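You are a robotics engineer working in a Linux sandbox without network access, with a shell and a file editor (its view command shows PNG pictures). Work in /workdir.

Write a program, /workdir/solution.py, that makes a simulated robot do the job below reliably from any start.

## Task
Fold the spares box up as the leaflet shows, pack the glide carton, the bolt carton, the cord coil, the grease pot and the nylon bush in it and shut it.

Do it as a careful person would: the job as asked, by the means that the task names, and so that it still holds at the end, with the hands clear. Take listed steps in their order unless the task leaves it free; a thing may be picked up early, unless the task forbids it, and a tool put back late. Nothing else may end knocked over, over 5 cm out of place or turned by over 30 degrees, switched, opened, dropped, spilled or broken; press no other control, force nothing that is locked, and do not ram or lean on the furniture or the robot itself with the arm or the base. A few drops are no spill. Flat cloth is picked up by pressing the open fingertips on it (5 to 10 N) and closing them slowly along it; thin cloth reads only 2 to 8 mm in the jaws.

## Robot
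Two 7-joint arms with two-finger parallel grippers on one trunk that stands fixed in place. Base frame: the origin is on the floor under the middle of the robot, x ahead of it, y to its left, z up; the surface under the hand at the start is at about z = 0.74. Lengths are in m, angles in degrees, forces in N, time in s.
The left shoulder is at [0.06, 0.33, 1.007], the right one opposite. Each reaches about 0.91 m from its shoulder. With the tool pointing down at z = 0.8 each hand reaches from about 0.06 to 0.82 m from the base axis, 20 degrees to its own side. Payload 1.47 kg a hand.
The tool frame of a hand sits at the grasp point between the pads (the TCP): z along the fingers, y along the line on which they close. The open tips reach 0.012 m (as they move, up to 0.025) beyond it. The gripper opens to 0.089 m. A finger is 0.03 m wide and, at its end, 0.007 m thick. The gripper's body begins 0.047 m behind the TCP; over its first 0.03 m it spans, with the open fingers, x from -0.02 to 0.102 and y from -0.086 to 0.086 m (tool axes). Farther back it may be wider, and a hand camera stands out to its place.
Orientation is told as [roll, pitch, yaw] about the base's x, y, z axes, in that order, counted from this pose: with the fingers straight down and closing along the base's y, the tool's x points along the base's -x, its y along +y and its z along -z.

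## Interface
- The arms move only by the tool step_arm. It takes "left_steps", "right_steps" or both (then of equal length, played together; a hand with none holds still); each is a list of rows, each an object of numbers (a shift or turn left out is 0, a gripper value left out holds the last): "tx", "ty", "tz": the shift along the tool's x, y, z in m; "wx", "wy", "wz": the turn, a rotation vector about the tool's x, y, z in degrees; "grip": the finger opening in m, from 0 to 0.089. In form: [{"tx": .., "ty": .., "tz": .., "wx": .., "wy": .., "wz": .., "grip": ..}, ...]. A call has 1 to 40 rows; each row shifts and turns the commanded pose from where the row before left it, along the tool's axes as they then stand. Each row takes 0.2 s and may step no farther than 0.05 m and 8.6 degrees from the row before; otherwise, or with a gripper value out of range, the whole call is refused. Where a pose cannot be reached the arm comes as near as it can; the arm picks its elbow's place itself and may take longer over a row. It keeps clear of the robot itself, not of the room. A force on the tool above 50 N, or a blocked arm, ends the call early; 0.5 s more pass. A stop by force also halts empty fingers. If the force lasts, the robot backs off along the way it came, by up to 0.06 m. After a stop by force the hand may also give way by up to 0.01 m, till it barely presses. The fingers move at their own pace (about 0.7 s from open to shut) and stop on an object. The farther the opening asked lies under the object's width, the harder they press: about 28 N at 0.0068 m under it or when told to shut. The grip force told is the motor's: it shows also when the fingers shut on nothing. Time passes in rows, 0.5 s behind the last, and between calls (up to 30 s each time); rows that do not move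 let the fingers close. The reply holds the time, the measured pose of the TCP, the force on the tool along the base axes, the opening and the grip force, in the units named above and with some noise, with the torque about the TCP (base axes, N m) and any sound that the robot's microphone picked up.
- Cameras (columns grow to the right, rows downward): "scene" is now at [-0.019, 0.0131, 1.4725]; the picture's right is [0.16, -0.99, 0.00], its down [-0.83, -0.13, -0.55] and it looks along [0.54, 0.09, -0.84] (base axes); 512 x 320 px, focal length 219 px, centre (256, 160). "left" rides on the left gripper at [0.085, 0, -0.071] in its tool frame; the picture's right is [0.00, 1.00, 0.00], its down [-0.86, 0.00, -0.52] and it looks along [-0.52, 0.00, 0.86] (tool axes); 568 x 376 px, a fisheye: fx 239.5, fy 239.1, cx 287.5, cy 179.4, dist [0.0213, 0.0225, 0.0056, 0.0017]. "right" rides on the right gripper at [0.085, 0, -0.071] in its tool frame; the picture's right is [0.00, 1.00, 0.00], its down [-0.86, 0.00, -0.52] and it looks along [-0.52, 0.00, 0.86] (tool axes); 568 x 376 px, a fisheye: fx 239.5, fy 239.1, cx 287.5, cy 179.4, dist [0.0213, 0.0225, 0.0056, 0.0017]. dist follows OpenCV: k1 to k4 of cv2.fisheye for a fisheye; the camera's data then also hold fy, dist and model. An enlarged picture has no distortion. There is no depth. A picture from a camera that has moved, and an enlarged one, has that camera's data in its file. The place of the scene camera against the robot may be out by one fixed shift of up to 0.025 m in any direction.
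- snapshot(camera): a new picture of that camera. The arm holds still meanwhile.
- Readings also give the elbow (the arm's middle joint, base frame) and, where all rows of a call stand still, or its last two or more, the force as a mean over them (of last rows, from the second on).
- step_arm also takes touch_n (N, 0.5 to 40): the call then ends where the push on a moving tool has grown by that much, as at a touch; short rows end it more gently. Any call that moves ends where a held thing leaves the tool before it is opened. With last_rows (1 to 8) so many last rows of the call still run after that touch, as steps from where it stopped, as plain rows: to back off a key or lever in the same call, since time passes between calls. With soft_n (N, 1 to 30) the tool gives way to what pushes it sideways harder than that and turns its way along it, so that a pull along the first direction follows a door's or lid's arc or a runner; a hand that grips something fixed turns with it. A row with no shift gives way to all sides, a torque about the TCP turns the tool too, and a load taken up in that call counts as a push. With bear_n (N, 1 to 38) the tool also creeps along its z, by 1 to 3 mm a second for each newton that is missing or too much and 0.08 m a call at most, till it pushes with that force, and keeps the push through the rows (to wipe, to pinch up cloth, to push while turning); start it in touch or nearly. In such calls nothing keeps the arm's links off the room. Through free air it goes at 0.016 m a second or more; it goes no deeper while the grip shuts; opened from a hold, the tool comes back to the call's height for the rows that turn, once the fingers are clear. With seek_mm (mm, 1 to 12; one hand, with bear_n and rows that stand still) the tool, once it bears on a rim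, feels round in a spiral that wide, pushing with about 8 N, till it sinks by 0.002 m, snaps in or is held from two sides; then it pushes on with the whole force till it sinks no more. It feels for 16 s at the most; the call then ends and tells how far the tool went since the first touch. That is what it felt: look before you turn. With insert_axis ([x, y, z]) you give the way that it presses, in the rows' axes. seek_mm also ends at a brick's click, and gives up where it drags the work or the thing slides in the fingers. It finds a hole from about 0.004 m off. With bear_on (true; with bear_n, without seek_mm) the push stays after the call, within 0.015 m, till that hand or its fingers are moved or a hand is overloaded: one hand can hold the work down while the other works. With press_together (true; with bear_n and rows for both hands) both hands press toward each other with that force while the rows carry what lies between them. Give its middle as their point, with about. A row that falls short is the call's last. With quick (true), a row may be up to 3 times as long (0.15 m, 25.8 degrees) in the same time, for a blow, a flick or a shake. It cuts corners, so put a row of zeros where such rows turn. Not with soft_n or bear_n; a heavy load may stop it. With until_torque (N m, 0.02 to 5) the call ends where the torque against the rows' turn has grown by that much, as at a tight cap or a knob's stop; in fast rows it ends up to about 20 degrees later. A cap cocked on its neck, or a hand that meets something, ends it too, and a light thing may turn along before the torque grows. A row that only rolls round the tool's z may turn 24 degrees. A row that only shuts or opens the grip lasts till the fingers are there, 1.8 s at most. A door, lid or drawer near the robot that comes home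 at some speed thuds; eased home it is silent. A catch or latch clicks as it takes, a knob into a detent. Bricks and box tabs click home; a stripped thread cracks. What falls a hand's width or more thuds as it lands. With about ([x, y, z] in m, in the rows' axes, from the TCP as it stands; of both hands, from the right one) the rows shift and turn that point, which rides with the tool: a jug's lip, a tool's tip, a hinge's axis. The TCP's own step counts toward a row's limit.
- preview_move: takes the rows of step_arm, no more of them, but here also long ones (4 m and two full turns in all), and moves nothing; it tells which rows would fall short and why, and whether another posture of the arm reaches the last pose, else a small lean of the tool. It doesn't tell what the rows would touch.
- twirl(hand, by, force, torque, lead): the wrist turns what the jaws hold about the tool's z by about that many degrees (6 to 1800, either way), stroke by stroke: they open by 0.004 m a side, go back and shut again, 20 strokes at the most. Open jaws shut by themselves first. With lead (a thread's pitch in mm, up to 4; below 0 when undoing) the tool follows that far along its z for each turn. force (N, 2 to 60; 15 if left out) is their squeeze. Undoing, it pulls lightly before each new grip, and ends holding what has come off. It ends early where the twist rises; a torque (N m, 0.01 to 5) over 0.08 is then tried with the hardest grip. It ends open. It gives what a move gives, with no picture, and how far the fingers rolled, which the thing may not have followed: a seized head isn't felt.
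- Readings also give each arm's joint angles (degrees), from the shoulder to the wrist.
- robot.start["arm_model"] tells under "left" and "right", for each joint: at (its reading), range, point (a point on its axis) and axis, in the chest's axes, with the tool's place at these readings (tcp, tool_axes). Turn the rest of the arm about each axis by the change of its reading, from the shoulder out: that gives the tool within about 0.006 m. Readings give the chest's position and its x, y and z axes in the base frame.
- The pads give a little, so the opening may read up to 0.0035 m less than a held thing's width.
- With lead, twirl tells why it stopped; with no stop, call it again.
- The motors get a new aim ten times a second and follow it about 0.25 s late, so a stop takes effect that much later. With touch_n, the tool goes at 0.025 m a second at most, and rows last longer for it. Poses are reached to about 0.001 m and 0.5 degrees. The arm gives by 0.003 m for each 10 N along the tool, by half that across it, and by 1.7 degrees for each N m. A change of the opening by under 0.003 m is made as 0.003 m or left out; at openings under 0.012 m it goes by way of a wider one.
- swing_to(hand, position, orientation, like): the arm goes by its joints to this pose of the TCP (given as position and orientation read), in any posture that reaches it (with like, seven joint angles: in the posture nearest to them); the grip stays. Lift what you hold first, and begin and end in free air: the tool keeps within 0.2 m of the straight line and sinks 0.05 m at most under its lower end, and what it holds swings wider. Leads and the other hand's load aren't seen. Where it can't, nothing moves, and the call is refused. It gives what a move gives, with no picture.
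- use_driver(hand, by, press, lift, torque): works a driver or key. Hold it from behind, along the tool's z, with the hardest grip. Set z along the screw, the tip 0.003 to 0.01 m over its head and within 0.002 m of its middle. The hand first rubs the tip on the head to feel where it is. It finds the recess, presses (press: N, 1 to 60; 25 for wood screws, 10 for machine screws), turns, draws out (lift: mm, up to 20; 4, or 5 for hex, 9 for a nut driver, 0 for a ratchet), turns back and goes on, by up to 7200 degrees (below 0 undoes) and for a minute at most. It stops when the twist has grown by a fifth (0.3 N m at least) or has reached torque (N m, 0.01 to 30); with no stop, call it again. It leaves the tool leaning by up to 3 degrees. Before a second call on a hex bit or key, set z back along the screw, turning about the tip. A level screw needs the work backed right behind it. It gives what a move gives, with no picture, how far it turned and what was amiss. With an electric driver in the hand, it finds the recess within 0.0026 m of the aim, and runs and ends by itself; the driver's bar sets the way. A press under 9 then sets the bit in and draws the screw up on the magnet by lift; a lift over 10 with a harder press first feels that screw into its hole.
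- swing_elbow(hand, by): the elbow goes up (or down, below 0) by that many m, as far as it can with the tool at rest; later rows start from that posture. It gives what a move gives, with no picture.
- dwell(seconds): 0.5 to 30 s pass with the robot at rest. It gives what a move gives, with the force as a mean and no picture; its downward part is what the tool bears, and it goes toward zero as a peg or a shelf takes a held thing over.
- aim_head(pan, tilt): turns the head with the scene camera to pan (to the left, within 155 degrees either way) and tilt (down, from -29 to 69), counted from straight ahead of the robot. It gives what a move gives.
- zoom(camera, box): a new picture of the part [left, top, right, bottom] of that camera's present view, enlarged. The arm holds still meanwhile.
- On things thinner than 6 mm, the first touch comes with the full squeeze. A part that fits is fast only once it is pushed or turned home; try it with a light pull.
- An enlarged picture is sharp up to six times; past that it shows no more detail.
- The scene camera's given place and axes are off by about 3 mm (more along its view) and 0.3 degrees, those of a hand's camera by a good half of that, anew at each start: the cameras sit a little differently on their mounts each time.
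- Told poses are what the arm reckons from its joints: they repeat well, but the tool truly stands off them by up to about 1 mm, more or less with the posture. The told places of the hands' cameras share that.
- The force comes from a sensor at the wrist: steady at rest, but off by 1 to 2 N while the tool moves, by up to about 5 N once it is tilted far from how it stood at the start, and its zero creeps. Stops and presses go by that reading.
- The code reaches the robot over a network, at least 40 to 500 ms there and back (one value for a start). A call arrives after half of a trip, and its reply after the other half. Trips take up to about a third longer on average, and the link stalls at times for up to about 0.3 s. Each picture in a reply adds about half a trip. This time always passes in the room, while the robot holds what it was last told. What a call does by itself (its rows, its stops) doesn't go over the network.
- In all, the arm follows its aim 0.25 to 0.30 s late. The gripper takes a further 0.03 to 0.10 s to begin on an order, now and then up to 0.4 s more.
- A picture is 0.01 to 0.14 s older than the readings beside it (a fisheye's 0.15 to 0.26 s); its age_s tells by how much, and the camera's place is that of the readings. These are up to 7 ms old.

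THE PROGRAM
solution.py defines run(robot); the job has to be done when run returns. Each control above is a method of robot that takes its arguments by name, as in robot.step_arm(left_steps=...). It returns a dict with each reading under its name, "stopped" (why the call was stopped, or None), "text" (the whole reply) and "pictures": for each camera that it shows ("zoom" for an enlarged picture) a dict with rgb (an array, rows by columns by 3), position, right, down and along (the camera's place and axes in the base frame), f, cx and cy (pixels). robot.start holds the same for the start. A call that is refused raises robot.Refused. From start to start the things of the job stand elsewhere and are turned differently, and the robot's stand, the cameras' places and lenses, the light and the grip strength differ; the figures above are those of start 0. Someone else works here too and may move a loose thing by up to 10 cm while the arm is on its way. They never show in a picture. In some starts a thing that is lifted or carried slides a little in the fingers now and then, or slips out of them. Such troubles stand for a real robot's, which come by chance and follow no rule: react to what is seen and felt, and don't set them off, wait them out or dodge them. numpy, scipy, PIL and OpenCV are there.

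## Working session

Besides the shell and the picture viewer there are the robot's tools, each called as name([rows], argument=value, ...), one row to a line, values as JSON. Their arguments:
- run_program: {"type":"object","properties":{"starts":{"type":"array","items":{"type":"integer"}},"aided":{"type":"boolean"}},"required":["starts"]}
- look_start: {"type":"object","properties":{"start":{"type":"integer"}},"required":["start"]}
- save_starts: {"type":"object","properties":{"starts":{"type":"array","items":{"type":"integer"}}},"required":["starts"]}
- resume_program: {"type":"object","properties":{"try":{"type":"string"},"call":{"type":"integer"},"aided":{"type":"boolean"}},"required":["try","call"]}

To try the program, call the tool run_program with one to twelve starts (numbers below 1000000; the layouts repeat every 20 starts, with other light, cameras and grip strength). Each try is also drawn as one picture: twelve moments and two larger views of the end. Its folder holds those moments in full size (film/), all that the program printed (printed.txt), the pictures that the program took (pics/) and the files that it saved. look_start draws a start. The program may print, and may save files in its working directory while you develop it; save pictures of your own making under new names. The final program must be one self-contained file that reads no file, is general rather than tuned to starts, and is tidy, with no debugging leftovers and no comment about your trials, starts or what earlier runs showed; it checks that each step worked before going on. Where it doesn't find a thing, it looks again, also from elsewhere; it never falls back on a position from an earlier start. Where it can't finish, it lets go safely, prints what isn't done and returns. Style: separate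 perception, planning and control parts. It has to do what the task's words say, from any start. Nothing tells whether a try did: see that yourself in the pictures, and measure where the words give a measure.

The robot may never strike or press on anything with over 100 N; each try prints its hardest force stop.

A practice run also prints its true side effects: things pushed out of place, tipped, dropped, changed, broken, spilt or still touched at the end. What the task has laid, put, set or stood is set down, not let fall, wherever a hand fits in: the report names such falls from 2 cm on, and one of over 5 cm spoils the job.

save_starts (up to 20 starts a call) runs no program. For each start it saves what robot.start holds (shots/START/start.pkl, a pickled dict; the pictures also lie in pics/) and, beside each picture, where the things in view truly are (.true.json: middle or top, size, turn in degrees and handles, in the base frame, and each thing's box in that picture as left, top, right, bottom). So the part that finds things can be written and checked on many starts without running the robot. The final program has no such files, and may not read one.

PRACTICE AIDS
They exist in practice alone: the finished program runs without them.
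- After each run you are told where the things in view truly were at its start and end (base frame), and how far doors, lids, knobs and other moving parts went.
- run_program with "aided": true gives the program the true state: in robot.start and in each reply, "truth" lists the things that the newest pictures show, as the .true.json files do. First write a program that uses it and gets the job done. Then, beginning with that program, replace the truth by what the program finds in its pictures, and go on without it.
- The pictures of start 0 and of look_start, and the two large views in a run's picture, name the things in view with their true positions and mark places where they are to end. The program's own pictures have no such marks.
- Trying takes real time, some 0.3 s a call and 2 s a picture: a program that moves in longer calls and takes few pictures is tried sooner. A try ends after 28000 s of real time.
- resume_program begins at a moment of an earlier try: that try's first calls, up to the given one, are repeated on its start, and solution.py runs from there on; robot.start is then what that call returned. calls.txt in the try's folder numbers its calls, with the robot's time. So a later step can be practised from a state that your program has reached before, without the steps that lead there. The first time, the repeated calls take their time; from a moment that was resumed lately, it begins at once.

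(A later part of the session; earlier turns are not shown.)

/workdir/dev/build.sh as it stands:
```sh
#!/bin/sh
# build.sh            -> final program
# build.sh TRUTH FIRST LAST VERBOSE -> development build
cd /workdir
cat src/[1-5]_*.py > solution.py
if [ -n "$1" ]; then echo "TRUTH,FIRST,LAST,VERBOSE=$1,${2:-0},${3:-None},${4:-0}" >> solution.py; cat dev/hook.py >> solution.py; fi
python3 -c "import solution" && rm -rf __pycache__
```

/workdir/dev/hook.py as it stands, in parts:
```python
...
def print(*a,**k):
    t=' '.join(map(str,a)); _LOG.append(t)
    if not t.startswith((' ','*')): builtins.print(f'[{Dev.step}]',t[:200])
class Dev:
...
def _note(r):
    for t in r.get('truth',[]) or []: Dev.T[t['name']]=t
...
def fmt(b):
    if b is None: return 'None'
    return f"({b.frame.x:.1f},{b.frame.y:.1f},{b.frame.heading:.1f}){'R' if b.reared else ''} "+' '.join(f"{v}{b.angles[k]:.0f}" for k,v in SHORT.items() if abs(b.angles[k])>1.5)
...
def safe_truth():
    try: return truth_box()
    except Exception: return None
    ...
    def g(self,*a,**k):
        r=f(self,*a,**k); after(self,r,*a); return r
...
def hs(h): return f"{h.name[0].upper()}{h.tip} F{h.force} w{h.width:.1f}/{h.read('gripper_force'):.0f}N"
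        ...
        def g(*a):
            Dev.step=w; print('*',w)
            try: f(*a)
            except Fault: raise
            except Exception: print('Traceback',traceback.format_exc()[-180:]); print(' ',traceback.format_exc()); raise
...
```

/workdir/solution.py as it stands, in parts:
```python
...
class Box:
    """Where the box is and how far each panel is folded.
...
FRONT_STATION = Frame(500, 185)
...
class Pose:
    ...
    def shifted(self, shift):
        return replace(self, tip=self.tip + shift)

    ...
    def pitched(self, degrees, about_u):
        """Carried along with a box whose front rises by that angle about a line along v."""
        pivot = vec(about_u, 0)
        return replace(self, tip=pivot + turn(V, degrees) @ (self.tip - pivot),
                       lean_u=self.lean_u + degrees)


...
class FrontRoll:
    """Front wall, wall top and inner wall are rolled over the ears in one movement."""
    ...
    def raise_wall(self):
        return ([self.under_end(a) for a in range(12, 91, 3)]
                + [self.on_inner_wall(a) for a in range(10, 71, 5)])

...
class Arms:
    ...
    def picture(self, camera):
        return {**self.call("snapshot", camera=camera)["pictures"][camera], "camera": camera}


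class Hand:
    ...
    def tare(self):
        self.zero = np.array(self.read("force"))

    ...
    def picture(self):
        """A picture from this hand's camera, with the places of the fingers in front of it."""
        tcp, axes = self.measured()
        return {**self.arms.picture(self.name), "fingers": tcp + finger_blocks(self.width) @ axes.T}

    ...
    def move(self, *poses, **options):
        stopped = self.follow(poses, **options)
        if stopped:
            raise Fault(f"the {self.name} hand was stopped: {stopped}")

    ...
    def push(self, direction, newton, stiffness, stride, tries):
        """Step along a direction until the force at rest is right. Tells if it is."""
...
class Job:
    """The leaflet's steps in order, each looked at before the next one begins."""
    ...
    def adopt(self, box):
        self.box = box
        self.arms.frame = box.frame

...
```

```bash
cd /workdir && python3 - <<'E'
from PIL import Image
import glob
fs=['runs/067_start1000/pics/141_left.png','runs/067_start1000/pics/154_left.png','runs/067_start1000/pics/173_left.png','runs/067_start1000/pics/182_left.png']
ims=[Image.open(f).convert('RGB') for f in fs]
W,H=ims[0].size
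m=Image.new('RGB',(W*2,H*2))
for i,im in enumerate(ims): m.paste(im,((i%2)*W,(i//2)*H))
m.save('dev/m.png')
E
cat runs/067_start1000/printed.txt; cat dev/hook.py; cat src/4_control.py
```

```text
Trying again: the double wall is not shut between the fingers.
The box is folded, packed and shut.


# ---------------- development only ----------------
import pickle, traceback, time as _time
np.set_printoptions(precision=1, suppress=True, linewidth=200)
SHORT={'left side':'LS','right side':'RS','left front ear':'LFE','right front ear':'RFE','left back ear':'LBE','right back ear':'RBE','front wall':'FW','wall top':'WT','inner wall':'IW','back wall':'BW','lid':'LID','left lid wing':'LW','right lid wing':'RW','lid flap':'FL'}
import builtins
_LOG=[]
def print(*a,**k):
    t=' '.join(map(str,a)); _LOG.append(t)
    if not t.startswith((' ','*')): builtins.print(f'[{Dev.step}]',t[:200])
class Dev:
    T={}; log=[]; step=''; job=None; last={}; calls=0
def _note(r):
    for t in r.get('truth',[]) or []: Dev.T[t['name']]=t
def truth_box():
    T=Dev.T; b=T['spares box']; ang={k:(T['spares box '+k]['now'] if 'spares box '+k in T else 0.0) for k in PANELS}
    reared=b['tilt']>12
    g=lambda n:complex(*T['spares box '+n]['pivot'][:2])*1000
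    if reared: L=[(74,'back wall'),(122,'lid'),(260,'lid flap')]
    else:
        L=[(86.5j,'left side'),(-86.5j,'right side'),(-74,'front wall'),(74,'back wall')]
        if abs(ang['lid'])<3: L+=[(74+48*cos(ang['back wall']),'lid'),(74+186*cos(ang['back wall']),'lid flap')]
    L=[(complex(a),g(n)) for a,n in L if 'spares box '+n in Dev.last]
    if not reared: L+=[(0,complex(*b['centre'][:2])*1000)]
    if len(L)<3: k=np.exp(1j*np.radians(b['yaw']+90)); a,w=np.array(L).T
    else: a,w=np.array(L).T; k=((w-w.mean())*np.conj(a-a.mean())).sum(); k/=abs(k)
    o=w.mean()-k*a.mean()
    return Box(Frame(o.real,o.imag,float(np.degrees(np.angle(k)))),ang,reared)
def truth_spare(sp):
    t=Dev.last.get(sp.name)
    return t and Sighting(Frame(t['centre'][0]*1000,t['centre'][1]*1000,t['yaw']),t['foot_top_z'][0]*1000-TABLE_Z)
def fmt(b):
    if b is None: return 'None'
    return f"({b.frame.x:.1f},{b.frame.y:.1f},{b.frame.heading:.1f}){'R' if b.reared else ''} "+' '.join(f"{v}{b.angles[k]:.0f}" for k,v in SHORT.items() if abs(b.angles[k])>1.5)
_call=Arms.call
def call(self,tool,**kw):
    r=_call(self,tool,**kw); _note(r); Dev.calls+=1
    if r.get('stopped') and kw.get('touch_n')!=2 and 'left the tool' not in r['text']: print('  STOP',Dev.calls,r['stopped'])
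    if tool=='swing_to': print('  swing',kw['hand'],kw['like'],r[kw['hand']+'_joint angles'])
    if 'heard' in r['text']: print('  ',Dev.calls,re.findall('heard:.*',r['text']))
    if tool in('snapshot','zoom'):
        name=kw['camera'] if tool=='snapshot' else 'zoom'; p=dict(r['pictures'][name]); p['rgb']=cv2.imencode('.png',p['rgb'])[1]
        Dev.last={t['name']:t for t in r.get('truth',[]) or []}
        try: tb=truth_box()
        except Exception: tb=None
        pk=lambda b:b and dict(x=b.frame.x,y=b.frame.y,heading=b.frame.heading,angles=b.angles,reared=b.reared)
        import sys
        Dev.log.append(dict(pic=p,camera=kw['camera'],tool=tool,step=Dev.step,by=[f.name for f in traceback.extract_stack() if f.name not in('picture','call')][-1],call=Dev.calls,truth=Dev.last,box=pk(tb),guess=pk(Dev.job.box),read={k:v for k,v in self.readings.items() if k.startswith(('left_','right_','clock'))}))
    return r
Arms.call=call
def safe_truth():
    try: return truth_box()
    except Exception: return None
def _trace(cls,name,after):
    f=getattr(cls,name)
    def g(self,*a,**k):
        r=f(self,*a,**k); after(self,r,*a); return r
    setattr(cls,name,g)
_trace(Eye,'box',lambda s,r,pic,*a:setattr(Dev,'ag',agreement(s.view(pic),r) if r else 0))
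def _sp(s,r,sp,pic,c,reach,*a):
    t=truth_spare(sp)
    if reach<100 and (r or reach<50): print('  see',sp.name,reach,r and Dev.job.box.frame.to_local(r.frame.to_base(r.base*Z)),'err',r and t and np.array([r.frame.x-t.frame.x,r.frame.y-t.frame.y,r.base-t.base]))
_trace(Eye,'spare',_sp); _trace(Eye,'spare_again',lambda s,r,sp,pic,last:_sp(s,r,sp,pic,None,20))
_trace(Hand,'unwind',lambda s,r,*a:None)
def hs(h): return f"{h.name[0].upper()}{h.tip} F{h.force} w{h.width:.1f}/{h.read('gripper_force'):.0f}N"
_trace(Job,'survey',lambda s,r,*a:print(f"  [{Dev.calls} {s.arms.readings['clock']:.0f}s] {fmt(s.box)}"+f" ag{Dev.ag:.2f}"+('' if not Dev.last else '\n     truth '+fmt(safe_truth()))))
_trace(Hand,'grip',lambda s,r,*a:print('  grip',a,hs(s)))
_trace(Hand,'push',lambda s,r,*a:VERBOSE and print('  push',r,hs(s)))
_trace(Hand,'slide',lambda s,r,*a:print('  slid',hs(s)))
_trace(Hand,'move',lambda s,r,*a:VERBOSE and VERBOSE>1 and print('    mv',Dev.calls,hs(s)))
def run(robot):
    job=Dev.job=Job(robot); _note(robot.start); t0=_time.time()
    steps=job.steps()
    def named(w,f):
        def g(*a):
            Dev.step=w; print('*',w)
            try: f(*a)
            except Fault: raise
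            except Exception: print('Traceback',traceback.format_exc()[-180:]); print(' ',traceback.format_exc()); raise
        return g
    steps=[(w,named(w,f),a) for w,f,a in steps]
    if FIRST:
        for h in job.arms.hands.values():
            if h.read('gripper_force')>5: h.gap=0
        job.front_locked=FIRST>5
        if TRUTH: job.box=Box(Frame(*TRUTH[:3]),{k:float(TRUTH[3].get(SHORT.get(k),0)) for k in PANELS},TRUTH[4]); job.adopt(job.box); job.survey()
        else: job.arms.picture('scene'); job.arms.picture('left'); job.adopt(truth_box())
    job.steps=lambda:steps[FIRST:LAST]
    try: job.do()
    except Exception: print(traceback.format_exc()[-190:]); print(' ',traceback.format_exc())
    print('robot time',job.arms.readings['clock'],'calls',Dev.calls,'pics',len(Dev.log),'real',round(_time.time()-t0))
    open('log.txt','w').write('\n'.join(_LOG)+'\n')
    pickle.dump(Dev.log,open('log.pkl','wb'))
# ======================================================================================
# Control
# ======================================================================================

ROWS_PER_CALL = 40
GUARD = 12
TRAVEL_Z = 170
REST_Z = 199
OUT_OF_REACH = "out of reach"


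class Arms:
    """Both hands, the robot's latest readings and the frame in which poses are meant."""

    def __init__(self, robot):
        self.robot = robot
        self.readings = dict(robot.start)
        self.frame = SIDES_STATION
        self.clicks = 0
        self.hands = {side: Hand(self, side) for side in (LEFT, RIGHT)}

    def __getitem__(self, side):
        return self.hands[side]

    def call(self, tool, **arguments):
        try:
            reply = getattr(self.robot, tool)(**arguments)
        except self.robot.Refused as refusal:
            raise Fault(f"{tool} was refused: {refusal}") from refusal
        self.readings.update(reply)
        for heard in re.findall(r"heard:(.*)", reply["text"]):
            self.clicks += heard.count("click")
        return reply

    def wait(self, seconds):
        self.call("dwell", seconds=seconds)

    def picture(self, camera):
        return {**self.call("snapshot", camera=camera)["pictures"][camera], "camera": camera}


class Hand:
    """Moves one hand. `aim` mirrors the pose that the robot has been told to hold."""

    def __init__(self, arms, side):
        self.arms = arms
        self.side = side
        self.name = SIDE_NAMES[side]
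        self.gap = self.width
        self.aim = self.measured()
        self.zero = np.zeros(3)

    def read(self, name):
        return self.arms.readings[f"{self.name}_{name}"]

    @property
    def width(self):
        return self.read("grip_width") * 1000

    @property
    def force(self):
        return (self.read("force") - self.zero) @ self.arms.frame.axes

    def tare(self):
        self.zero = np.array(self.read("force"))

    def measured(self):
        turned = Rotation.from_euler("xyz", self.read("orientation"), degrees=True)
        return np.array(self.read("position")) * 1000, turned.as_matrix() @ TOOL_DOWN

    def sync(self):
        self.aim = self.measured()

    def picture(self):
        """A picture from this hand's camera, with the places of the fingers in front of it."""
        tcp, axes = self.measured()
        return {**self.arms.picture(self.name), "fingers": tcp + finger_blocks(self.width) @ axes.T}

    def local(self, tcp, axes):
        """A pose of the base frame in the work frame, its yaw within the wrist's range."""
        axes = self.arms.frame.axes.T @ axes
        roll, pitch, yaw = Rotation.from_matrix(axes @ TOOL_DOWN).as_euler("XYZ", degrees=True)
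        middle = self.side * 150 - self.arms.frame.heading
        tip = self.arms.frame.to_local(tcp) + axes[:, 2] * finger_reach(self.gap)
        return Pose(tip, middle + wrap(yaw - middle), pitch, -roll, self.gap)

    @property
    def pose(self):
        return self.local(*self.aim)

    @property
    def tip(self):
        return self.local(*self.measured()).tip

    def send(self, path, **options):
        """One call of step_arm along (tcp, axes, gap) in the base frame."""
        rows = []
        for tcp, axes, gap in path:
            here, turned = self.aim
            shift = (tcp - here) @ turned
            twist = Rotation.from_matrix(turned.T @ axes).as_rotvec(degrees=True)
            shift *= min(1, 49 / max(np.linalg.norm(shift), 1e-9))
            twist *= min(1, 8.5 / max(np.linalg.norm(twist), 1e-9))
            row = {} if gap is None else {"grip": float(np.clip(gap, 0, 89)) / 1000}
            if max(np.linalg.norm(shift), np.linalg.norm(twist)) > 1e-4:
                row.update(zip(("tx", "ty", "tz", "wx", "wy", "wz"),
                               map(float, [*shift / 1000, *twist])))
            rows.append(row)
            self.aim = (here + turned @ shift,
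                        turned @ Rotation.from_rotvec(twist, degrees=True).as_matrix())
        return self.arms.call("step_arm", **{f"{self.name}_steps": rows}, **options)

    def resume(self):
        """Press again as before; a stop of the other hand has taken the push away."""
        tcp, axes = self.aim
        self.sync()
        here = self.aim[0]
        if np.linalg.norm(tcp - here) > 3:
            self.send([(here + (tcp - here) * min(1, k / 4), axes, None) for k in range(1, 7)])

    def follow(self, poses, step=40, twist=8, settle=0, **options):
        """Go through the poses. Tells why the robot stopped short, or None."""
        frame, last, path = self.arms.frame, self.pose, []
        for pose in poses:
            path += [(frame.to_base(p.tcp), frame.axes @ p.axes, p.gap)
                     for p in between(last, pose, step, twist)]
            last = pose
        path += [(*path[-1][:2], None)] * settle
        self.gap = last.gap
        while path:
            reply = self.send(path[:ROWS_PER_CALL], **options)
            done = ROWS_PER_CALL
            if reply["stopped"]:
                self.sync()
                self.arms[-self.side].resume()
                # Card that springs off a finger is told as a lost load: carry on.
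                row = re.search(r"stopped in row (\d+)", reply["text"])
                if not row or "left the tool" not in reply["text"]:
                    return reply["stopped"]
                done = max(int(row.group(1)) - 1, 1)
            path = path[done:]
        lag = np.linalg.norm(self.measured()[0] - self.aim[0]) - np.linalg.norm(self.read("force"))
        if lag > 3:
            self.sync()
        return OUT_OF_REACH if lag > 10 else None

    def move(self, *poses, **options):
        stopped = self.follow(poses, **options)
        if stopped:
            raise Fault(f"the {self.name} hand was stopped: {stopped}")

    def shift(self, shift, **options):
        self.move(self.pose.shifted(shift), **options)

    def travel(self, *poses):
        """Go through free air and make sure of having arrived."""
        for way in (poses, poses[-1:]):
            stopped = self.follow(way, settle=2)
            if stopped not in (None, OUT_OF_REACH):
                break
            self.sync()
            self.tare()
            if np.linalg.norm(self.tip - poses[-1].tip) < 5:
                return
        raise Fault(f"the {self.name} hand does not reach its place: {stopped}")

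    def fly(self, pose, height=TRAVEL_Z):
        """Travel up, across at that height or more, and down."""
        here = self.pose
        rise = [here.at_height(height)] if here.tip[2] < height - 5 else []
        across = [pose.at_height(height)] if pose.tip[2] < height else []
        self.travel(*rise, *across, pose)
        if pose.tip[2] >= REST_Z:
            self.unwind()

    def unwind(self):
        """Shoulder and upper arm creep round against each other; turn them back."""
        joints = self.read("joint angles")
        if abs(joints[2]) > 40:
            with suppress(Fault):
                self.arms.call("swing_to", hand=self.name, position=self.read("position"),
                               orientation=self.read("orientation"),
                               like=[joints[0] + joints[2], 0, 0, 110, 0, 70, joints[6]])
            self.sync()

    def park(self, height=TRAVEL_Z):
        if np.linalg.norm(self.pose.tip - park_pose(self.side).tip) > 30:
            self.fly(park_pose(self.side), height)

    def grip(self, gap):
        self.move(self.pose.opened(gap), settle=3)

    def push(self, direction, newton, stiffness, stride, tries):
        """Step along a direction until the force at rest is right. Tells if it is."""
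        for _ in range(tries):
            missing = newton + self.force @ direction
            if abs(missing) < 1:
                return True
            self.shift(direction * np.clip(missing / stiffness, -stride, stride), settle=2)
        return abs(newton + self.force @ direction) < 0.3 * newton + 1

    def press(self, newton):
        """Go down to a touch and bear on it, easing off any sideways drag."""
        self.tare()
        self.follow([self.pose.shifted(-15 * Z)], step=1.5, touch_n=2)
        for _ in range(8):
            force = self.force
            if abs(force[2] - newton) < 1.5:
                return
            self.shift(vec(*force[:2] / 6, np.clip((force[2] - newton) / 3, -4, 4)), settle=2)
        if self.force[2] < newton / 2:
            raise Fault(f"the {self.name} hand finds nothing to press on")

    def hold(self, pose, newton):
        """Come down from above and hold the card at that pose."""
        self.fly(pose.at_height(max(pose.tip[2] + 50, 90)))
        self.move(pose.shifted(12 * Z), step=5, touch_n=GUARD)
        self.press(newton)

    def lift_off(self):
        self.shift(30 * Z, step=6, settle=2)
        self.sync()

    def pinch(self, pose):
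        """Come down astride a wall and grip it."""
        self.fly(pose.at_height(100))
        self.move(pose, step=5, touch_n=GUARD)
        self.move(pose.shifted(-2.5 * np.sign(pose.tip[1]) * V).opened(0), settle=3)
        if not 0.5 < self.width < 8:
            raise Fault(f"the {self.name} hand has missed the wall")

    def unpinch(self):
        self.grip(24)
        self.sync()

    @property
    def gripping(self):
        return self.read("gripper_force") > 4 and self.width > max(self.gap, 0) + 0.5

    def slide(self, station):
        """Keep the pose toward the work while its frame goes to the station."""
        pose = self.pose
        self.arms.frame = station
        self.move(pose, step=10, twist=3, settle=2)
```

View /workdir/dev/m.png

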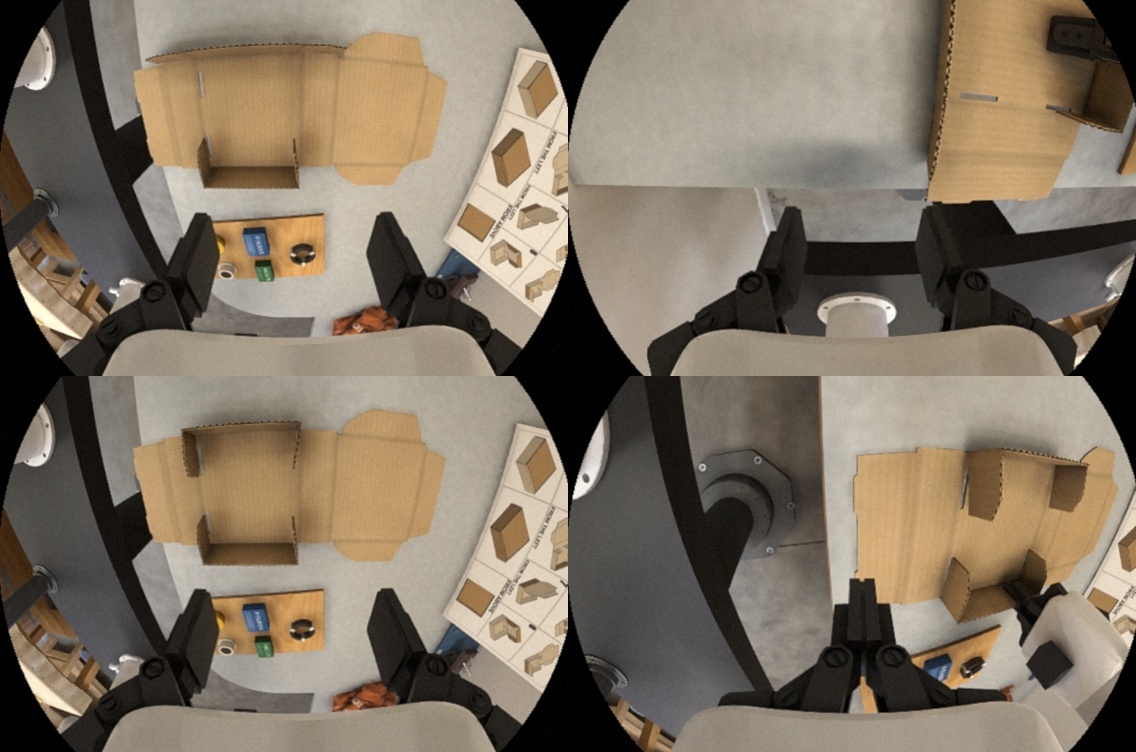

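```bash
cd /workdir && sh dev/build.sh 0 0 None 2 && cat >> solution.py <<'E'

def run(robot):
    job=Dev.job=Job(robot); _note(robot.start)
    job.adopt(Box(FRONT_STATION))
    left,right=job.left,job.right
    right.gap=0; left.gap=0
    roll=FrontRoll(); path=roll.raise_wall()
    def look(tag):
        job.arms.picture('left'); job.arms.picture('right'); job.arms.picture('scene')
        b=Dev.T['spares box']
        builtins.print(tag,hs(left),hs(right),'tilt',b['tilt'],b['centre'],fmt(safe_truth()))
        for n in ('front wall','wall top','inner wall'):
            t=Dev.T.get('spares box '+n); builtins.print('   ',n,t and t.get('pivot'),t and t.get('now'))
    builtins.print(right.pose, left.pose)
    look('start')
    grip=right.pose
    right.move(grip.pitched(5.5,74),twist=1,settle=2); look('pitched')
    left.move(path[0].shifted(-14*U),step=20); look('beside')
    left.move(path[0],step=3,settle=2); look('under')
    right.move(grip.shifted(-2.5*Z),twist=1,settle=2); look('down')
    left.move(*path[:8],step=6); look('raise')
E
```

```text
(no output)
```

resume_program(try="067_start1000", call=147, aided=true)

```text
start 1000: the program ran to its end; ended at 429 s after 23 calls; force stops 0; side effects: spares box right side is still touched; picture: runs/069_start1000/film.png
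truly, at the start (base frame, m): spares box middle [0.467, 0.154, 0.741], turned -64.0 degrees; glide carton middle [0.457, -0.06, 0.759], turned -84.0 degrees; spares box inside top [0.468, 0.154, 0.743], turned -64.0 degrees; bolt carton middle [0.467, -0.152, 0.759], turned -84.0 degrees; cord coil middle [0.546, -0.095, 0.758], turned -84.0 degrees; grease pot middle [0.373, -0.069, 0.759], turned -84.0 degrees; nylon bush middle [0.382, -0.158, 0.759], turned -84.0 degrees; spares box front wall middle [0.379, 0.11, 0.741], turned to -0.0 degrees (shut 90.0, open 0.0); spares box wall top middle [0.354, 0.098, 0.741], turned to -0.0 degrees (shut 90.0, open 0.0); spares box left side middle [0.417, 0.253, 0.741], turned to 0.0 degrees (shut 90.0, open 0.0); spares box right side middle [0.516, 0.054, 0.741], turned to 0.0 degrees (shut 90.0, open 0.0); spares box inner wall middle [0.33, 0.086, 0.741], turned to -0.0 degrees (shut 90.0, open 0.0); spares box back wall middle [0.555, 0.197, 0.741], turned to -0.0 degrees (shut 90.0, open 0.0); spares box left front ear middle [0.328, 0.208, 0.741], turned to -0.0 degrees (shut 90.0, open 0.0); spares box right front ear middle [0.426, 0.01, 0.741], turned to -0.0 degrees (shut 90.0, open 0.0); spares box left back ear middle [0.505, 0.296, 0.741], turned to 0.0 degrees (shut 90.0, open 0.0)
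truly, at the end (base frame, m): spares box middle [0.502, 0.186, 0.741], turned -90.0 degrees; glide carton middle [0.457, -0.06, 0.759], turned -84.0 degrees; spares box inside top [0.504, 0.186, 0.743], turned -90.0 degrees; bolt carton middle [0.467, -0.152, 0.759], turned -84.0 degrees; cord coil middle [0.546, -0.095, 0.758], turned -84.0 degrees; grease pot middle [0.373, -0.069, 0.759], turned -84.0 degrees; nylon bush middle [0.382, -0.158, 0.759], turned -84.0 degrees; spares box right back ear middle [0.57, 0.126, 0.766], turned to 97.0 degrees (shut 90.0, open 0.0); spares box right side middle [0.503, 0.099, 0.766], turned to 89.6 degrees (shut 90.0, open 0.0); spares box inner wall middle [0.35, 0.185, 0.743], turned to 0.2 degrees (shut 90.0, open 0.0); spares box wall top middle [0.377, 0.186, 0.742], turned to 0.4 degrees (shut 90.0, open 0.0); spares box front wall middle [0.404, 0.186, 0.742], turned to 1.0 degrees (shut 90.0, open 0.0); spares box back wall middle [0.601, 0.186, 0.741], turned to -0.0 degrees (shut 90.0, open 0.0); spares box right front ear middle [0.433, 0.128, 0.766], turned to 92.8 degrees (shut 90.0, open 0.0); spares box left front ear middle [0.433, 0.249, 0.771], turned to 92.7 degrees (shut 90.0, open 0.0); spares box left back ear middle [0.569, 0.252, 0.771], turned to 98.0 degrees (shut 90.0, open 0.0)
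truly, parts that move: spares box front wall turns from 90 (shut) to 0 (open) degrees: -0 at the start, -0 to 1 on the way, 1 at the end; spares box wall top turns from 90 (shut) to 0 (open) degrees: -0 at the start, -0 to 0.4 on the way, 0.4 at the end; spares box left side turns from 90 (shut) to 0 (open) degrees: 0 at the start, 0 to 130.8 on the way, 77.9 at the end; spares box right side turns from 90 (shut) to 0 (open) degrees: 0 at the start, 0 to 129.9 on the way, 89.6 at the end; spares box inner wall turns from 90 (shut) to 0 (open) degrees: -0 at the start, -0 to 0.2 on the way, 0.2 at the end; spares box back wall turns from 90 (shut) to 0 (open) degrees: -0 at the start, -0.2 to 1.9 on the way, -0 at the end; spares box left front ear turns from 90 (shut) to 0 (open) degrees: -0 at the start, -0 to 159.4 on the way, 92.7 at the end; spares box right front ear turns from 90 (shut) to 0 (open) degrees: -0 at the start, -0 to 158.1 on the way, 92.8 at the end
Pose(tip=array([ 43.4, -87. ,  14.3]), yaw=np.float64(-179.69999999999996), lean_u=np.float64(0.0), lean_v=np.float64(0.0), gap=0) Pose(tip=array([-193.1,   19.6,  100.8]), yaw=np.float64(270.10208483822487), lean_u=np.float64(-11.59980755409072), lean_v=np.float64(-0.1205268443210936), gap=0)
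start L[-193.1   19.6  100.8] F[0.1 0.1 0.5] w0.0/20N R[ 43.4 -87.   14.3] F[0.6 0.3 0.6] w2.8/23N tilt 0 [0.501, 0.185, 0.742] (501.1,184.6,0.5) RS90 RFE93 LBE98 RBE97
    front wall [0.427, 0.184, 0.742] 0.0
    wall top [0.379, 0.184, 0.742] -0.0
    inner wall [0.372, 0.184, 0.742] -0.0
pitched L[-193.1   19.6  100.8] F[0.3 0.3 0.5] w0.0/19N R[ 44.8 -86.3  17.2] F[0.7 0.3 0.5] w2.8/23N tilt 2 [0.503, 0.185, 0.745] (503.0,185.1,0.7) RS89 RFE93 LBE98 RBE97 BW2
    front wall [0.429, 0.184, 0.748] 0.0
    wall top [0.381, 0.184, 0.751] -0.0
    inner wall [0.374, 0.184, 0.751] -0.0
beside L[-193.7   20.7    4.1] F[0.2 0.1 0.8] w0.0/19N R[ 44.8 -86.4  17.3] F[0.5 0.2 0.4] w2.8/23N tilt 2 [0.503, 0.185, 0.745] (503.0,184.9,0.7) RS90 LFE93 RFE93 LBE98 RBE97 BW2
    front wall [0.429, 0.184, 0.748] 0.0
    wall top [0.381, 0.184, 0.751] -0.0
    inner wall [0.374, 0.184, 0.751] -0.0
under L[-179.7   20.2    4.4] F[-0.1  0.   0.5] w0.0/19N R[ 45.  -86.5  17.3] F[0.8 0.2 0.5] w2.8/23N tilt 2 [0.503, 0.185, 0.745] (503.1,185.4,0.5) RS90 LFE93 RFE93 LBE98 RBE97 BW2
    front wall [0.429, 0.185, 0.748] 0.0
    wall top [0.381, 0.184, 0.751] -0.0
    inner wall [0.374, 0.184, 0.751] -0.0
down L[-179.7   20.2    4.4] F[0.5 0.4 0.4] w0.0/19N R[ 43.3 -86.3  14.8] F[1.7 0.5 4. ] w2.8/23N tilt 0 [0.503, 0.186, 0.742] (502.7,185.9,0.1) RS89 LFE93 RFE93 LBE98 RBE97
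    front wall [0.428, 0.186, 0.741] 1.0
    wall top [0.38, 0.186, 0.742] 0.4
    inner wall [0.374, 0.186, 0.742] 0.2
raise L[-164.5   20.    36.4] F[0.3 0.4 0.7] w0.0/19N R[ 43.3 -86.   14.7] F[ 0.7 -0.1  4.4] w2.8/22N tilt 0 [0.502, 0.186, 0.741] (502.2,186.1,0.2) RS90 LFE93 RFE93 LBE98 RBE97
    front wall [0.428, 0.186, 0.741] 1.0
    wall top [0.38, 0.186, 0.742] 0.4
    inner wall [0.373, 0.186, 0.742] 0.2
```

```bash
cd /workdir && grep -n "FINGER_\|def finger_blocks" -A0 src/1_model.py; sed -n '/def finger_reach/,/^class/p' src/1_model.py | head -40; for d in runs/058_start*; do echo $d; awk '/roll and lock/{f=1} f&&/mv/{n++; if(n>=4&&n<=9) print}' $d/log.txt | cut -c1-90; done 2>/dev/null | head -90
```

```text
232:FINGER_HALF_WIDTH = 15.5
233:FINGER_PLATE = 6.2
234:FINGER_BACK = 12.7
--
243:def finger_blocks(gap):
--
246:    spans = [((gap / 2 - 1, gap / 2 + FINGER_BACK + 2), (tip - 42, tip + 1)),
def finger_reach(gap):
    """How far the fingertips reach beyond the TCP at that opening."""
    return np.interp(gap, [0, 20, 30, 40, 50, 60, 75, 89],
                     [24.3, 24.7, 24.4, 23.7, 22.6, 21.0, 17.3, 12.2])


def finger_blocks(gap):
    """The corners of blocks that enclose the fingers and their links, in the tool's frame."""
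    tip = finger_reach(gap)
    spans = [((gap / 2 - 1, gap / 2 + FINGER_BACK + 2), (tip - 42, tip + 1)),
             ((gap / 2 - 4, 70), (-50, tip - 36))]
    return np.array([[(x, side * y, z) for x in (-17, 17) for y in ys for z in zs]
                     for side in (LEFT, RIGHT) for ys, zs in spans])


runs/058_start103
    mv 145 R[ 43.2 -86.7  16.1] F[-0.8 -0.3  0.7] w2.7/22N
    mv 146 L[-192.6   19.8    3.9] F[0.1 0.2 0. ] w0.0/20N
    mv 147 L[-180.2   20.5    3.1] F[-2.6  0.7  0. ] w0.0/20N
    mv 148 R[ 43.1 -86.7  13.2] F[ 2.3 -1.2  3.3] w2.7/22N
    mv 150 L[-39.9  19.5  62. ] F[-3.9  1.   4.2] w0.0/18N
    mv 151 L[-38.2  19.9  56.6] F[-1.4 -0.9  3.2] w0.0/20N
runs/058_start113
    mv 151 R[ 43.6 -85.9  15.9] F[0.4 0.8 3.2] w2.8/25N
    mv 152 L[-193.1   18.8    4.2] F[0.  0.2 0.2] w0.0/23N
    mv 153 L[-180.1   19.7    3.7] F[-3.3  0.9  0.2] w0.0/23N
    mv 154 R[ 44.4 -86.5  12.9] F[ 1.3 -0.9  6.2] w3.2/25N
    mv 156 L[-39.9  19.7  63. ] F[-3.5  1.   4.5] w0.0/22N
    mv 157 L[-38.5  19.8  57.5] F[-1.3 -1.1  3.2] w0.0/23N
runs/058_start114
    mv 146 R[ 42.8 -85.5  16.2] F[-0.6  0.2  0.8] w2.7/22N
    mv 147 L[-193.8   19.3    3.3] F[ 0.2  0.3 -0.1] w0.0/18N
    mv 148 L[-180.2   19.3    2.5] F[-3.1  0.9 -0.1] w0.0/19N
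    mv 149 R[ 42.9 -86.2  12.1] F[ 2.4 -1.3  2.2] w3.2/22N
    mv 151 L[-40.   19.5  62.1] F[-3.7  1.2  4.1] w0.0/19N
    mv 152 L[-38.2  18.8  56.5] F[-0.6 -0.2  3.5] w0.0/19N
runs/058_start115
    mv 146 R[ 42.1 -85.4  16.6] F[-0.6  0.1  0.3] w2.9/24N
    mv 147 L[-193.    19.2    3.5] F[ 0.1 -0.3  0.3] w0.0/21N
    mv 148 L[-180.3   20.3    3.2] F[-3.   0.6 -0.1] w0.0/20N
    mv 149 R[ 42.2 -86.4  13.1] F[ 1.9 -1.2  3.5] w2.9/25N
    mv 151 L[-40.1  19.2  62. ] F[-3.9  1.2  4.6] w0.0/22N
    mv 152 L[-38.1  19.1  57. ] F[-0.8 -0.5  3.6] w0.0/21N
runs/058_start116
    mv 143 R[ 43.  -86.2  16.1] F[0.2 0.1 0.6] w3.0/25N
    mv 144 L[-192.8   19.8    3.8] F[ 0.7 -0.2  0.1] w0.0/22N
    mv 145 L[-179.6   20.1    3.8] F[-2.5  0.8 -0.3] w0.0/22N
    mv 146 R[ 42.5 -86.4  12.8] F[ 2.4 -0.1  2.7] w3.3/25N
    mv 148 L[-38.8  20.4  62.8] F[-3.4  1.3  4.1] w0.0/22N
    mv 149 L[-37.3  20.2  57.5] F[-0.5  0.6  3.1] w0.0/22N
runs/058_start117
    mv 145 R[ 42.3 -87.2  16.2] F[ 0.3 -0.3  0.8] w2.7/22N
    mv 146 L[-192.6   19.3    3.8] F[ 0.1 -0.3  0.1] w0.0/18N
    mv 147 L[-180.3   20.     3.1] F[-2.9  0.8 -0.2] w0.0/18N
    mv 148 R[ 43.  -88.   13.1] F[ 3.  -1.2  3.2] w3.2/22N
    mv 150 L[-39.6  19.6  62.3] F[-3.4  1.3  4.6] w0.0/19N
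    mv 151 L[-37.8  19.6  56.2] F[-1.  -1.4  3.4] w0.0/19N
runs/058_start118
    mv 145 R[ 42.8 -86.2  17.1] F[0.1 0.7 1. ] w2.9/24N
    mv 146 L[-193.4   19.7    3.9] F[0.6 0.6 0.1] w0.0/22N
    mv 147 L[-180.9   20.1    3.2] F[-1.5  0.8  0.1] w0.0/22N
    mv 148 R[ 42.1 -86.3  13.2] F[ 1.3 -0.8  4.9] w2.9/24N
    mv 150 L[-40.5  20.   61.8] F[-2.9  1.5  4.2] w0.0/22N
    mv 151 L[-38.5  19.7  56. ] F[-0.8 -0.3  3.6] w0.0/22N
runs/058_start119
    mv 148 R[ 43.8 -86.1  16.1] F[0.5 0.1 0.7] w2.9/25N
    mv 149 L[-192.1   20.6    4.3] F[ 0.   0.4 -0.1] w0.0/21N
    mv 150 L[-180.    20.6    3.2] F[-3.3  1.3 -0.1] w0.0/21N
    mv 151 R[ 44.3 -87.2  12.8] F[ 3.5 -0.9  2.5] w2.9/25N
    mv 153 L[-39.5  19.4  61.9] F[-4.1  1.7  4.4] w0.0/22N
    mv 154 L[-37.1  19.2  56.7] F[-0.9 -0.4  3.8] w0.0/21N
runs/058_start221
    mv 146 R[ 44.1 -86.3  16.3] F[-0.2  0.   0.4] w2.8/25N
    mv 147 L[-193.6   19.9    3.2] F[-0.3 -0.3  0. ] w0.0/22N
    mv 148 L[-180.2   20.4    3.3] F[-2.9  0.   0.2] w0.0/22N
    mv 149 R[ 43.5 -86.6  13.1] F[2.2 0.3 2.8] w3.2/24N
    mv 151 L[-40.1  19.8  62. ] F[-5.5  1.6  7.1] w0.0/22N
    mv 152 L[-37.4  19.3  56.1] F[-1.2 -0.6  3.6] w0.0/22N
runs/058_start222
    mv 150 R[ 43.2 -85.9  15.6] F[ 0.7 -0.4  1.6] w2.9/25N
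    mv 151 L[-193.4   20.     3.7] F[-0.3  0.1 -0.1] w0.0/23N
    mv 152 L[-180.5   19.8    3. ] F[-2.7  1.1 -0.3] w0.0/23N
    mv 153 R[ 42.7 -85.7  12.7] F[ 2.  -1.1  4.7] w2.9/25N
    mv 155 L[-40.   19.9  61.6] F[-3.7  1.7  4.5] w0.0/22N
    mv 156 L[-38.   19.6  56.1] F[-1.6 -0.8  3.2] w0.0/23N
runs/058_start240
    mv 147 R[ 43.8 -86.8  16.2] F[0.1 0.3 0.2] w2.7/25N
    mv 148 L[-193.1   19.7    4.1] F[ 0.3  0.  -0.2] w0.0/20N
    mv 149 L[-180.9   20.5    3.2] F[-2.7  0.3 -0.1] w0.0/21N
    mv 150 R[ 44.2 -87.2  12.7] F[ 1.4 -1.3  2.7] w2.7/25N
    mv 152 L[-40.5  19.6  62.2] F[-3.4  0.3  4.2] w0.0/22N
    mv 153 L[-38.9  19.5  55.9] F[-1.3  0.5  3.7] w0.0/21N
runs/058_start267
    mv 149 R[ 43.4 -86.3  16.6] F[-0.1 -0.3  2.4] w2.8/25N
    mv 150 L[-192.3   19.6    3.9] F[ 0.1 -0.3  0.2] w0.0/22N
    mv 151 L[-180.    20.4    3. ] F[-3.6  1.1  0.3] w0.0/22N
    mv 152 R[ 44.3 -87.2  13.6] F[ 3.4 -1.   4.5] w2.8/25N
    mv 154 L[-39.4  19.8  62.6] F[-2.8  1.3  4.5] w0.0/22N
    mv 155 L[-37.5  19.7  57.5] F[ 0.3 -0.5  3.7] w0.0/21N
```

```bash
cd /workdir && python3 - <<'E'
from PIL import Image
import glob
fs=sorted(glob.glob('runs/069_start1000/pics/*_left.png'))+sorted(glob.glob('runs/069_start1000/pics/*_right.png'))
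print(fs)
E
```

```text
['runs/069_start1000/pics/183_left.png', 'runs/069_start1000/pics/184_left.png', 'runs/069_start1000/pics/188_left.png', 'runs/069_start1000/pics/192_left.png', 'runs/069_start1000/pics/196_left.png', 'runs/069_start1000/pics/200_left.png', 'runs/069_start1000/pics/204_left.png', 'runs/069_start1000/pics/185_right.png', 'runs/069_start1000/pics/189_right.png', 'runs/069_start1000/pics/193_right.png', 'runs/069_start1000/pics/197_right.png', 'runs/069_start1000/pics/201_right.png', 'runs/069_start1000/pics/205_right.png']
```

```bash
cd /workdir && cat > dev/fronttest.sh <<'X'
sh dev/build.sh 0 0 None 2 && cat >> solution.py <<E

$1
def run(robot):
    job=Dev.job=Job(robot); _note(robot.start)
    job.adopt(Box(FRONT_STATION))
    left,right=job.left,job.right
    right.gap=0; left.gap=0
    roll=FrontRoll(); path=roll.raise_wall()
    def look(tag):
        job.arms.picture('left')
        b=Dev.T['spares box']; g=lambda n:Dev.T.get('spares box '+n,{})
        builtins.print(tag,hs(left),hs(right),'tilt',b['tilt'],b['centre'],g('inner wall').get('pivot'),g('front wall').get('now'),g('wall top').get('now'),g('inner wall').get('now'))
    look('start')
    grip=right.pose
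    right.move(grip.pitched(PITCH,74),twist=1,settle=2); look('pitched')
    left.move(path[0].shifted(-14*U),step=20,settle=2); left.tare()
    left.move(path[0],step=3,settle=2); look('under')
    if PUSH: left.push(U,PUSH,stiffness=1.5,stride=2,tries=4); look('pushed')
    right.move(grip.shifted(-2.5*Z),twist=1,settle=2); look('down')
    left.move(*path[:8],step=6,settle=2); look('raise')
    left.move(*path[8:],step=6,settle=2); look('raised')
E
X
sh dev/fronttest.sh "PITCH=5.5; PUSH=3"; for s in 412 413 414 415; do echo $s; awk '$4=="snapshot"{printf "%s ",$1}' runs/067_start$s/calls.txt | cut -c1-120; echo; done;  awk '$4=="snapshot"{printf "%s ",$1}' runs/067_start1000/calls.txt | cut -c1-120
```

```text
412
4 6 8 10 12 15 17 31 48 55 65 84 93 109 121 137 145 179 184 196 198 202 215 232 245 264 276 296 298 303 306 308 310 312 

413
4 6 8 10 13 16 18 32 50 58 67 85 94 110 122 138 145 176 181 193 195 199 212 230 243 263 275 292 294 299 302 304 306 308 

414
4 6 8 10 13 16 18 32 49 57 67 85 94 110 123 141 149 184 189 201 203 207 220 238 251 269 281 301 303 308 311 313 315 317 

415
4 6 8 10 13 16 18 32 51 58 68 86 94 110 122 138 146 178 183 195 197 201 214 232 245 266 278 298 300 305 308 310 312 314 

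4 6 8 10 13 16 18 32 48 56 67 85 95 111 123 139 147 173 181 188 220 225 237 239 243 256 273 286 306 319 335 337 342 345 
```

resume_program(try="067_start1000", call=147, aided=true)

```text
start 1000: the program ran to its end; ended at 436 s after 14 calls; force stops 0; side effects: spares box inner is still touched; spares box right side is still touched; picture: runs/070_start1000/film.png
truly, at the start (base frame, m): spares box middle [0.467, 0.154, 0.741], turned -64.0 degrees; glide carton middle [0.457, -0.06, 0.759], turned -84.0 degrees; spares box inside top [0.468, 0.154, 0.743], turned -64.0 degrees; bolt carton middle [0.467, -0.152, 0.759], turned -84.0 degrees; cord coil middle [0.546, -0.095, 0.758], turned -84.0 degrees; grease pot middle [0.373, -0.069, 0.759], turned -84.0 degrees; nylon bush middle [0.382, -0.158, 0.759], turned -84.0 degrees; spares box front wall middle [0.379, 0.11, 0.741], turned to -0.0 degrees (shut 90.0, open 0.0); spares box wall top middle [0.354, 0.098, 0.741], turned to -0.0 degrees (shut 90.0, open 0.0); spares box left side middle [0.417, 0.253, 0.741], turned to 0.0 degrees (shut 90.0, open 0.0); spares box right side middle [0.516, 0.054, 0.741], turned to 0.0 degrees (shut 90.0, open 0.0); spares box inner wall middle [0.33, 0.086, 0.741], turned to -0.0 degrees (shut 90.0, open 0.0); spares box back wall middle [0.555, 0.197, 0.741], turned to -0.0 degrees (shut 90.0, open 0.0); spares box left front ear middle [0.328, 0.208, 0.741], turned to -0.0 degrees (shut 90.0, open 0.0); spares box right front ear middle [0.426, 0.01, 0.741], turned to -0.0 degrees (shut 90.0, open 0.0); spares box left back ear middle [0.505, 0.296, 0.741], turned to 0.0 degrees (shut 90.0, open 0.0)
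truly, at the end (base frame, m): spares box middle [0.504, 0.186, 0.741], turned -90.0 degrees; glide carton middle [0.457, -0.06, 0.759], turned -84.0 degrees; spares box inside top [0.506, 0.186, 0.743], turned -90.0 degrees; bolt carton middle [0.467, -0.152, 0.759], turned -84.0 degrees; cord coil middle [0.546, -0.095, 0.758], turned -84.0 degrees; grease pot middle [0.373, -0.069, 0.759], turned -84.0 degrees; nylon bush middle [0.382, -0.158, 0.759], turned -84.0 degrees; spares box inner wall middle [0.459, 0.186, 0.801], turned to 13.0 degrees (shut 90.0, open 0.0); spares box right back ear middle [0.571, 0.126, 0.766], turned to 97.0 degrees (shut 90.0, open 0.0); spares box right side middle [0.503, 0.099, 0.766], turned to 89.6 degrees (shut 90.0, open 0.0); spares box wall top middle [0.434, 0.186, 0.791], turned to 56.7 degrees (shut 90.0, open 0.0); spares box front wall middle [0.43, 0.186, 0.766], turned to 90.8 degrees (shut 90.0, open 0.0); spares box left front ear middle [0.44, 0.248, 0.77], turned to 102.1 degrees (shut 90.0, open 0.0); spares box right front ear middle [0.437, 0.128, 0.766], turned to 97.6 degrees (shut 90.0, open 0.0); spares box left side middle [0.504, 0.276, 0.765], turned to 81.2 degrees (shut 90.0, open 0.0); spares box back wall middle [0.602, 0.185, 0.741], turned to 0.0 degrees (shut 90.0, open 0.0)
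truly, parts that move: spares box front wall turns from 90 (shut) to 0 (open) degrees: -0 at the start, -0.2 to 90.8 on the way, 90.8 at the end; spares box wall top turns from 90 (shut) to 0 (open) degrees: -0 at the start, -0 to 56.7 on the way, 56.7 at the end; spares box left side turns from 90 (shut) to 0 (open) degrees: 0 at the start, 0 to 81.2 on the way, 81.2 at the end; spares box right side turns from 90 (shut) to 0 (open) degrees: 0 at the start, 0 to 89.9 on the way, 89.6 at the end; spares box inner wall turns from 90 (shut) to 0 (open) degrees: -0 at the start, -0 to 13 on the way, 13 at the end; spares box back wall turns from 90 (shut) to 0 (open) degrees: -0 at the start, -0.1 to 1.9 on the way, 0 at the end; spares box left front ear turns from 90 (shut) to 0 (open) degrees: -0 at the start, -0 to 102.1 on the way, 102.1 at the end; spares box right front ear turns from 90 (shut) to 0 (open) degrees: -0 at the start, -0 to 97.6 on the way, 97.6 at the end
start L[-193.1   19.7  101. ] F[0.1 0.1 0.5] w0.0/19N R[ 43.4 -87.   14.2] F[0.6 0.3 0.6] w2.8/23N tilt 0 [0.501, 0.185, 0.742] [0.372, 0.184, 0.742] 0.0 -0.0 -0.0
pitched L[-193.1   19.7  101. ] F[0.5 0.1 0.5] w0.0/20N R[ 45.1 -86.3  16.9] F[0.6 0.3 0.5] w2.8/22N tilt 2 [0.503, 0.185, 0.745] [0.374, 0.184, 0.751] 0.0 -0.0 -0.0
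under L[-179.7   19.6    3.6] F[-0.5 -0.2  0.2] w0.0/19N R[ 45.1 -86.3  17.2] F[1.2 0.  0.4] w2.8/23N tilt 2 [0.503, 0.185, 0.745] [0.374, 0.184, 0.75] -0.2 -0.0 -0.0
pushed L[-178.4   20.7    3.5] F[-2.2  0.4  0.3] w0.0/19N R[ 45.6 -86.7  17.3] F[ 2.9 -0.6  0.4] w3.2/23N tilt 2 [0.504, 0.185, 0.745] [0.375, 0.185, 0.75] -0.2 -0.0 -0.0
down L[-178.5   20.9    3.5] F[-2.8  0.5  0. ] w0.0/19N R[ 44.7 -86.5  14.8] F[ 4.  -0.3  4.1] w3.2/23N tilt 0 [0.504, 0.185, 0.742] [0.375, 0.185, 0.746] 4.0 2.0 1.6
raise L[-166.9   21.2   34.7] F[-5.2  1.2  0.9] w0.0/19N R[ 45.6 -87.5  14.6] F[ 5.7 -0.9  3.5] w3.2/23N tilt 0 [0.505, 0.185, 0.741] [0.378, 0.186, 0.755] 13.5 11.0 10.0
raised L[-40.1  20.   62.9] F[-0.8  1.   5.3] w0.0/20N R[ 44.2 -86.4  14.6] F[ 2.4 -1.3  5.1] w3.2/23N tilt 0 [0.504, 0.186, 0.741] [0.436, 0.186, 0.793] 90.8 56.7 13.0
```

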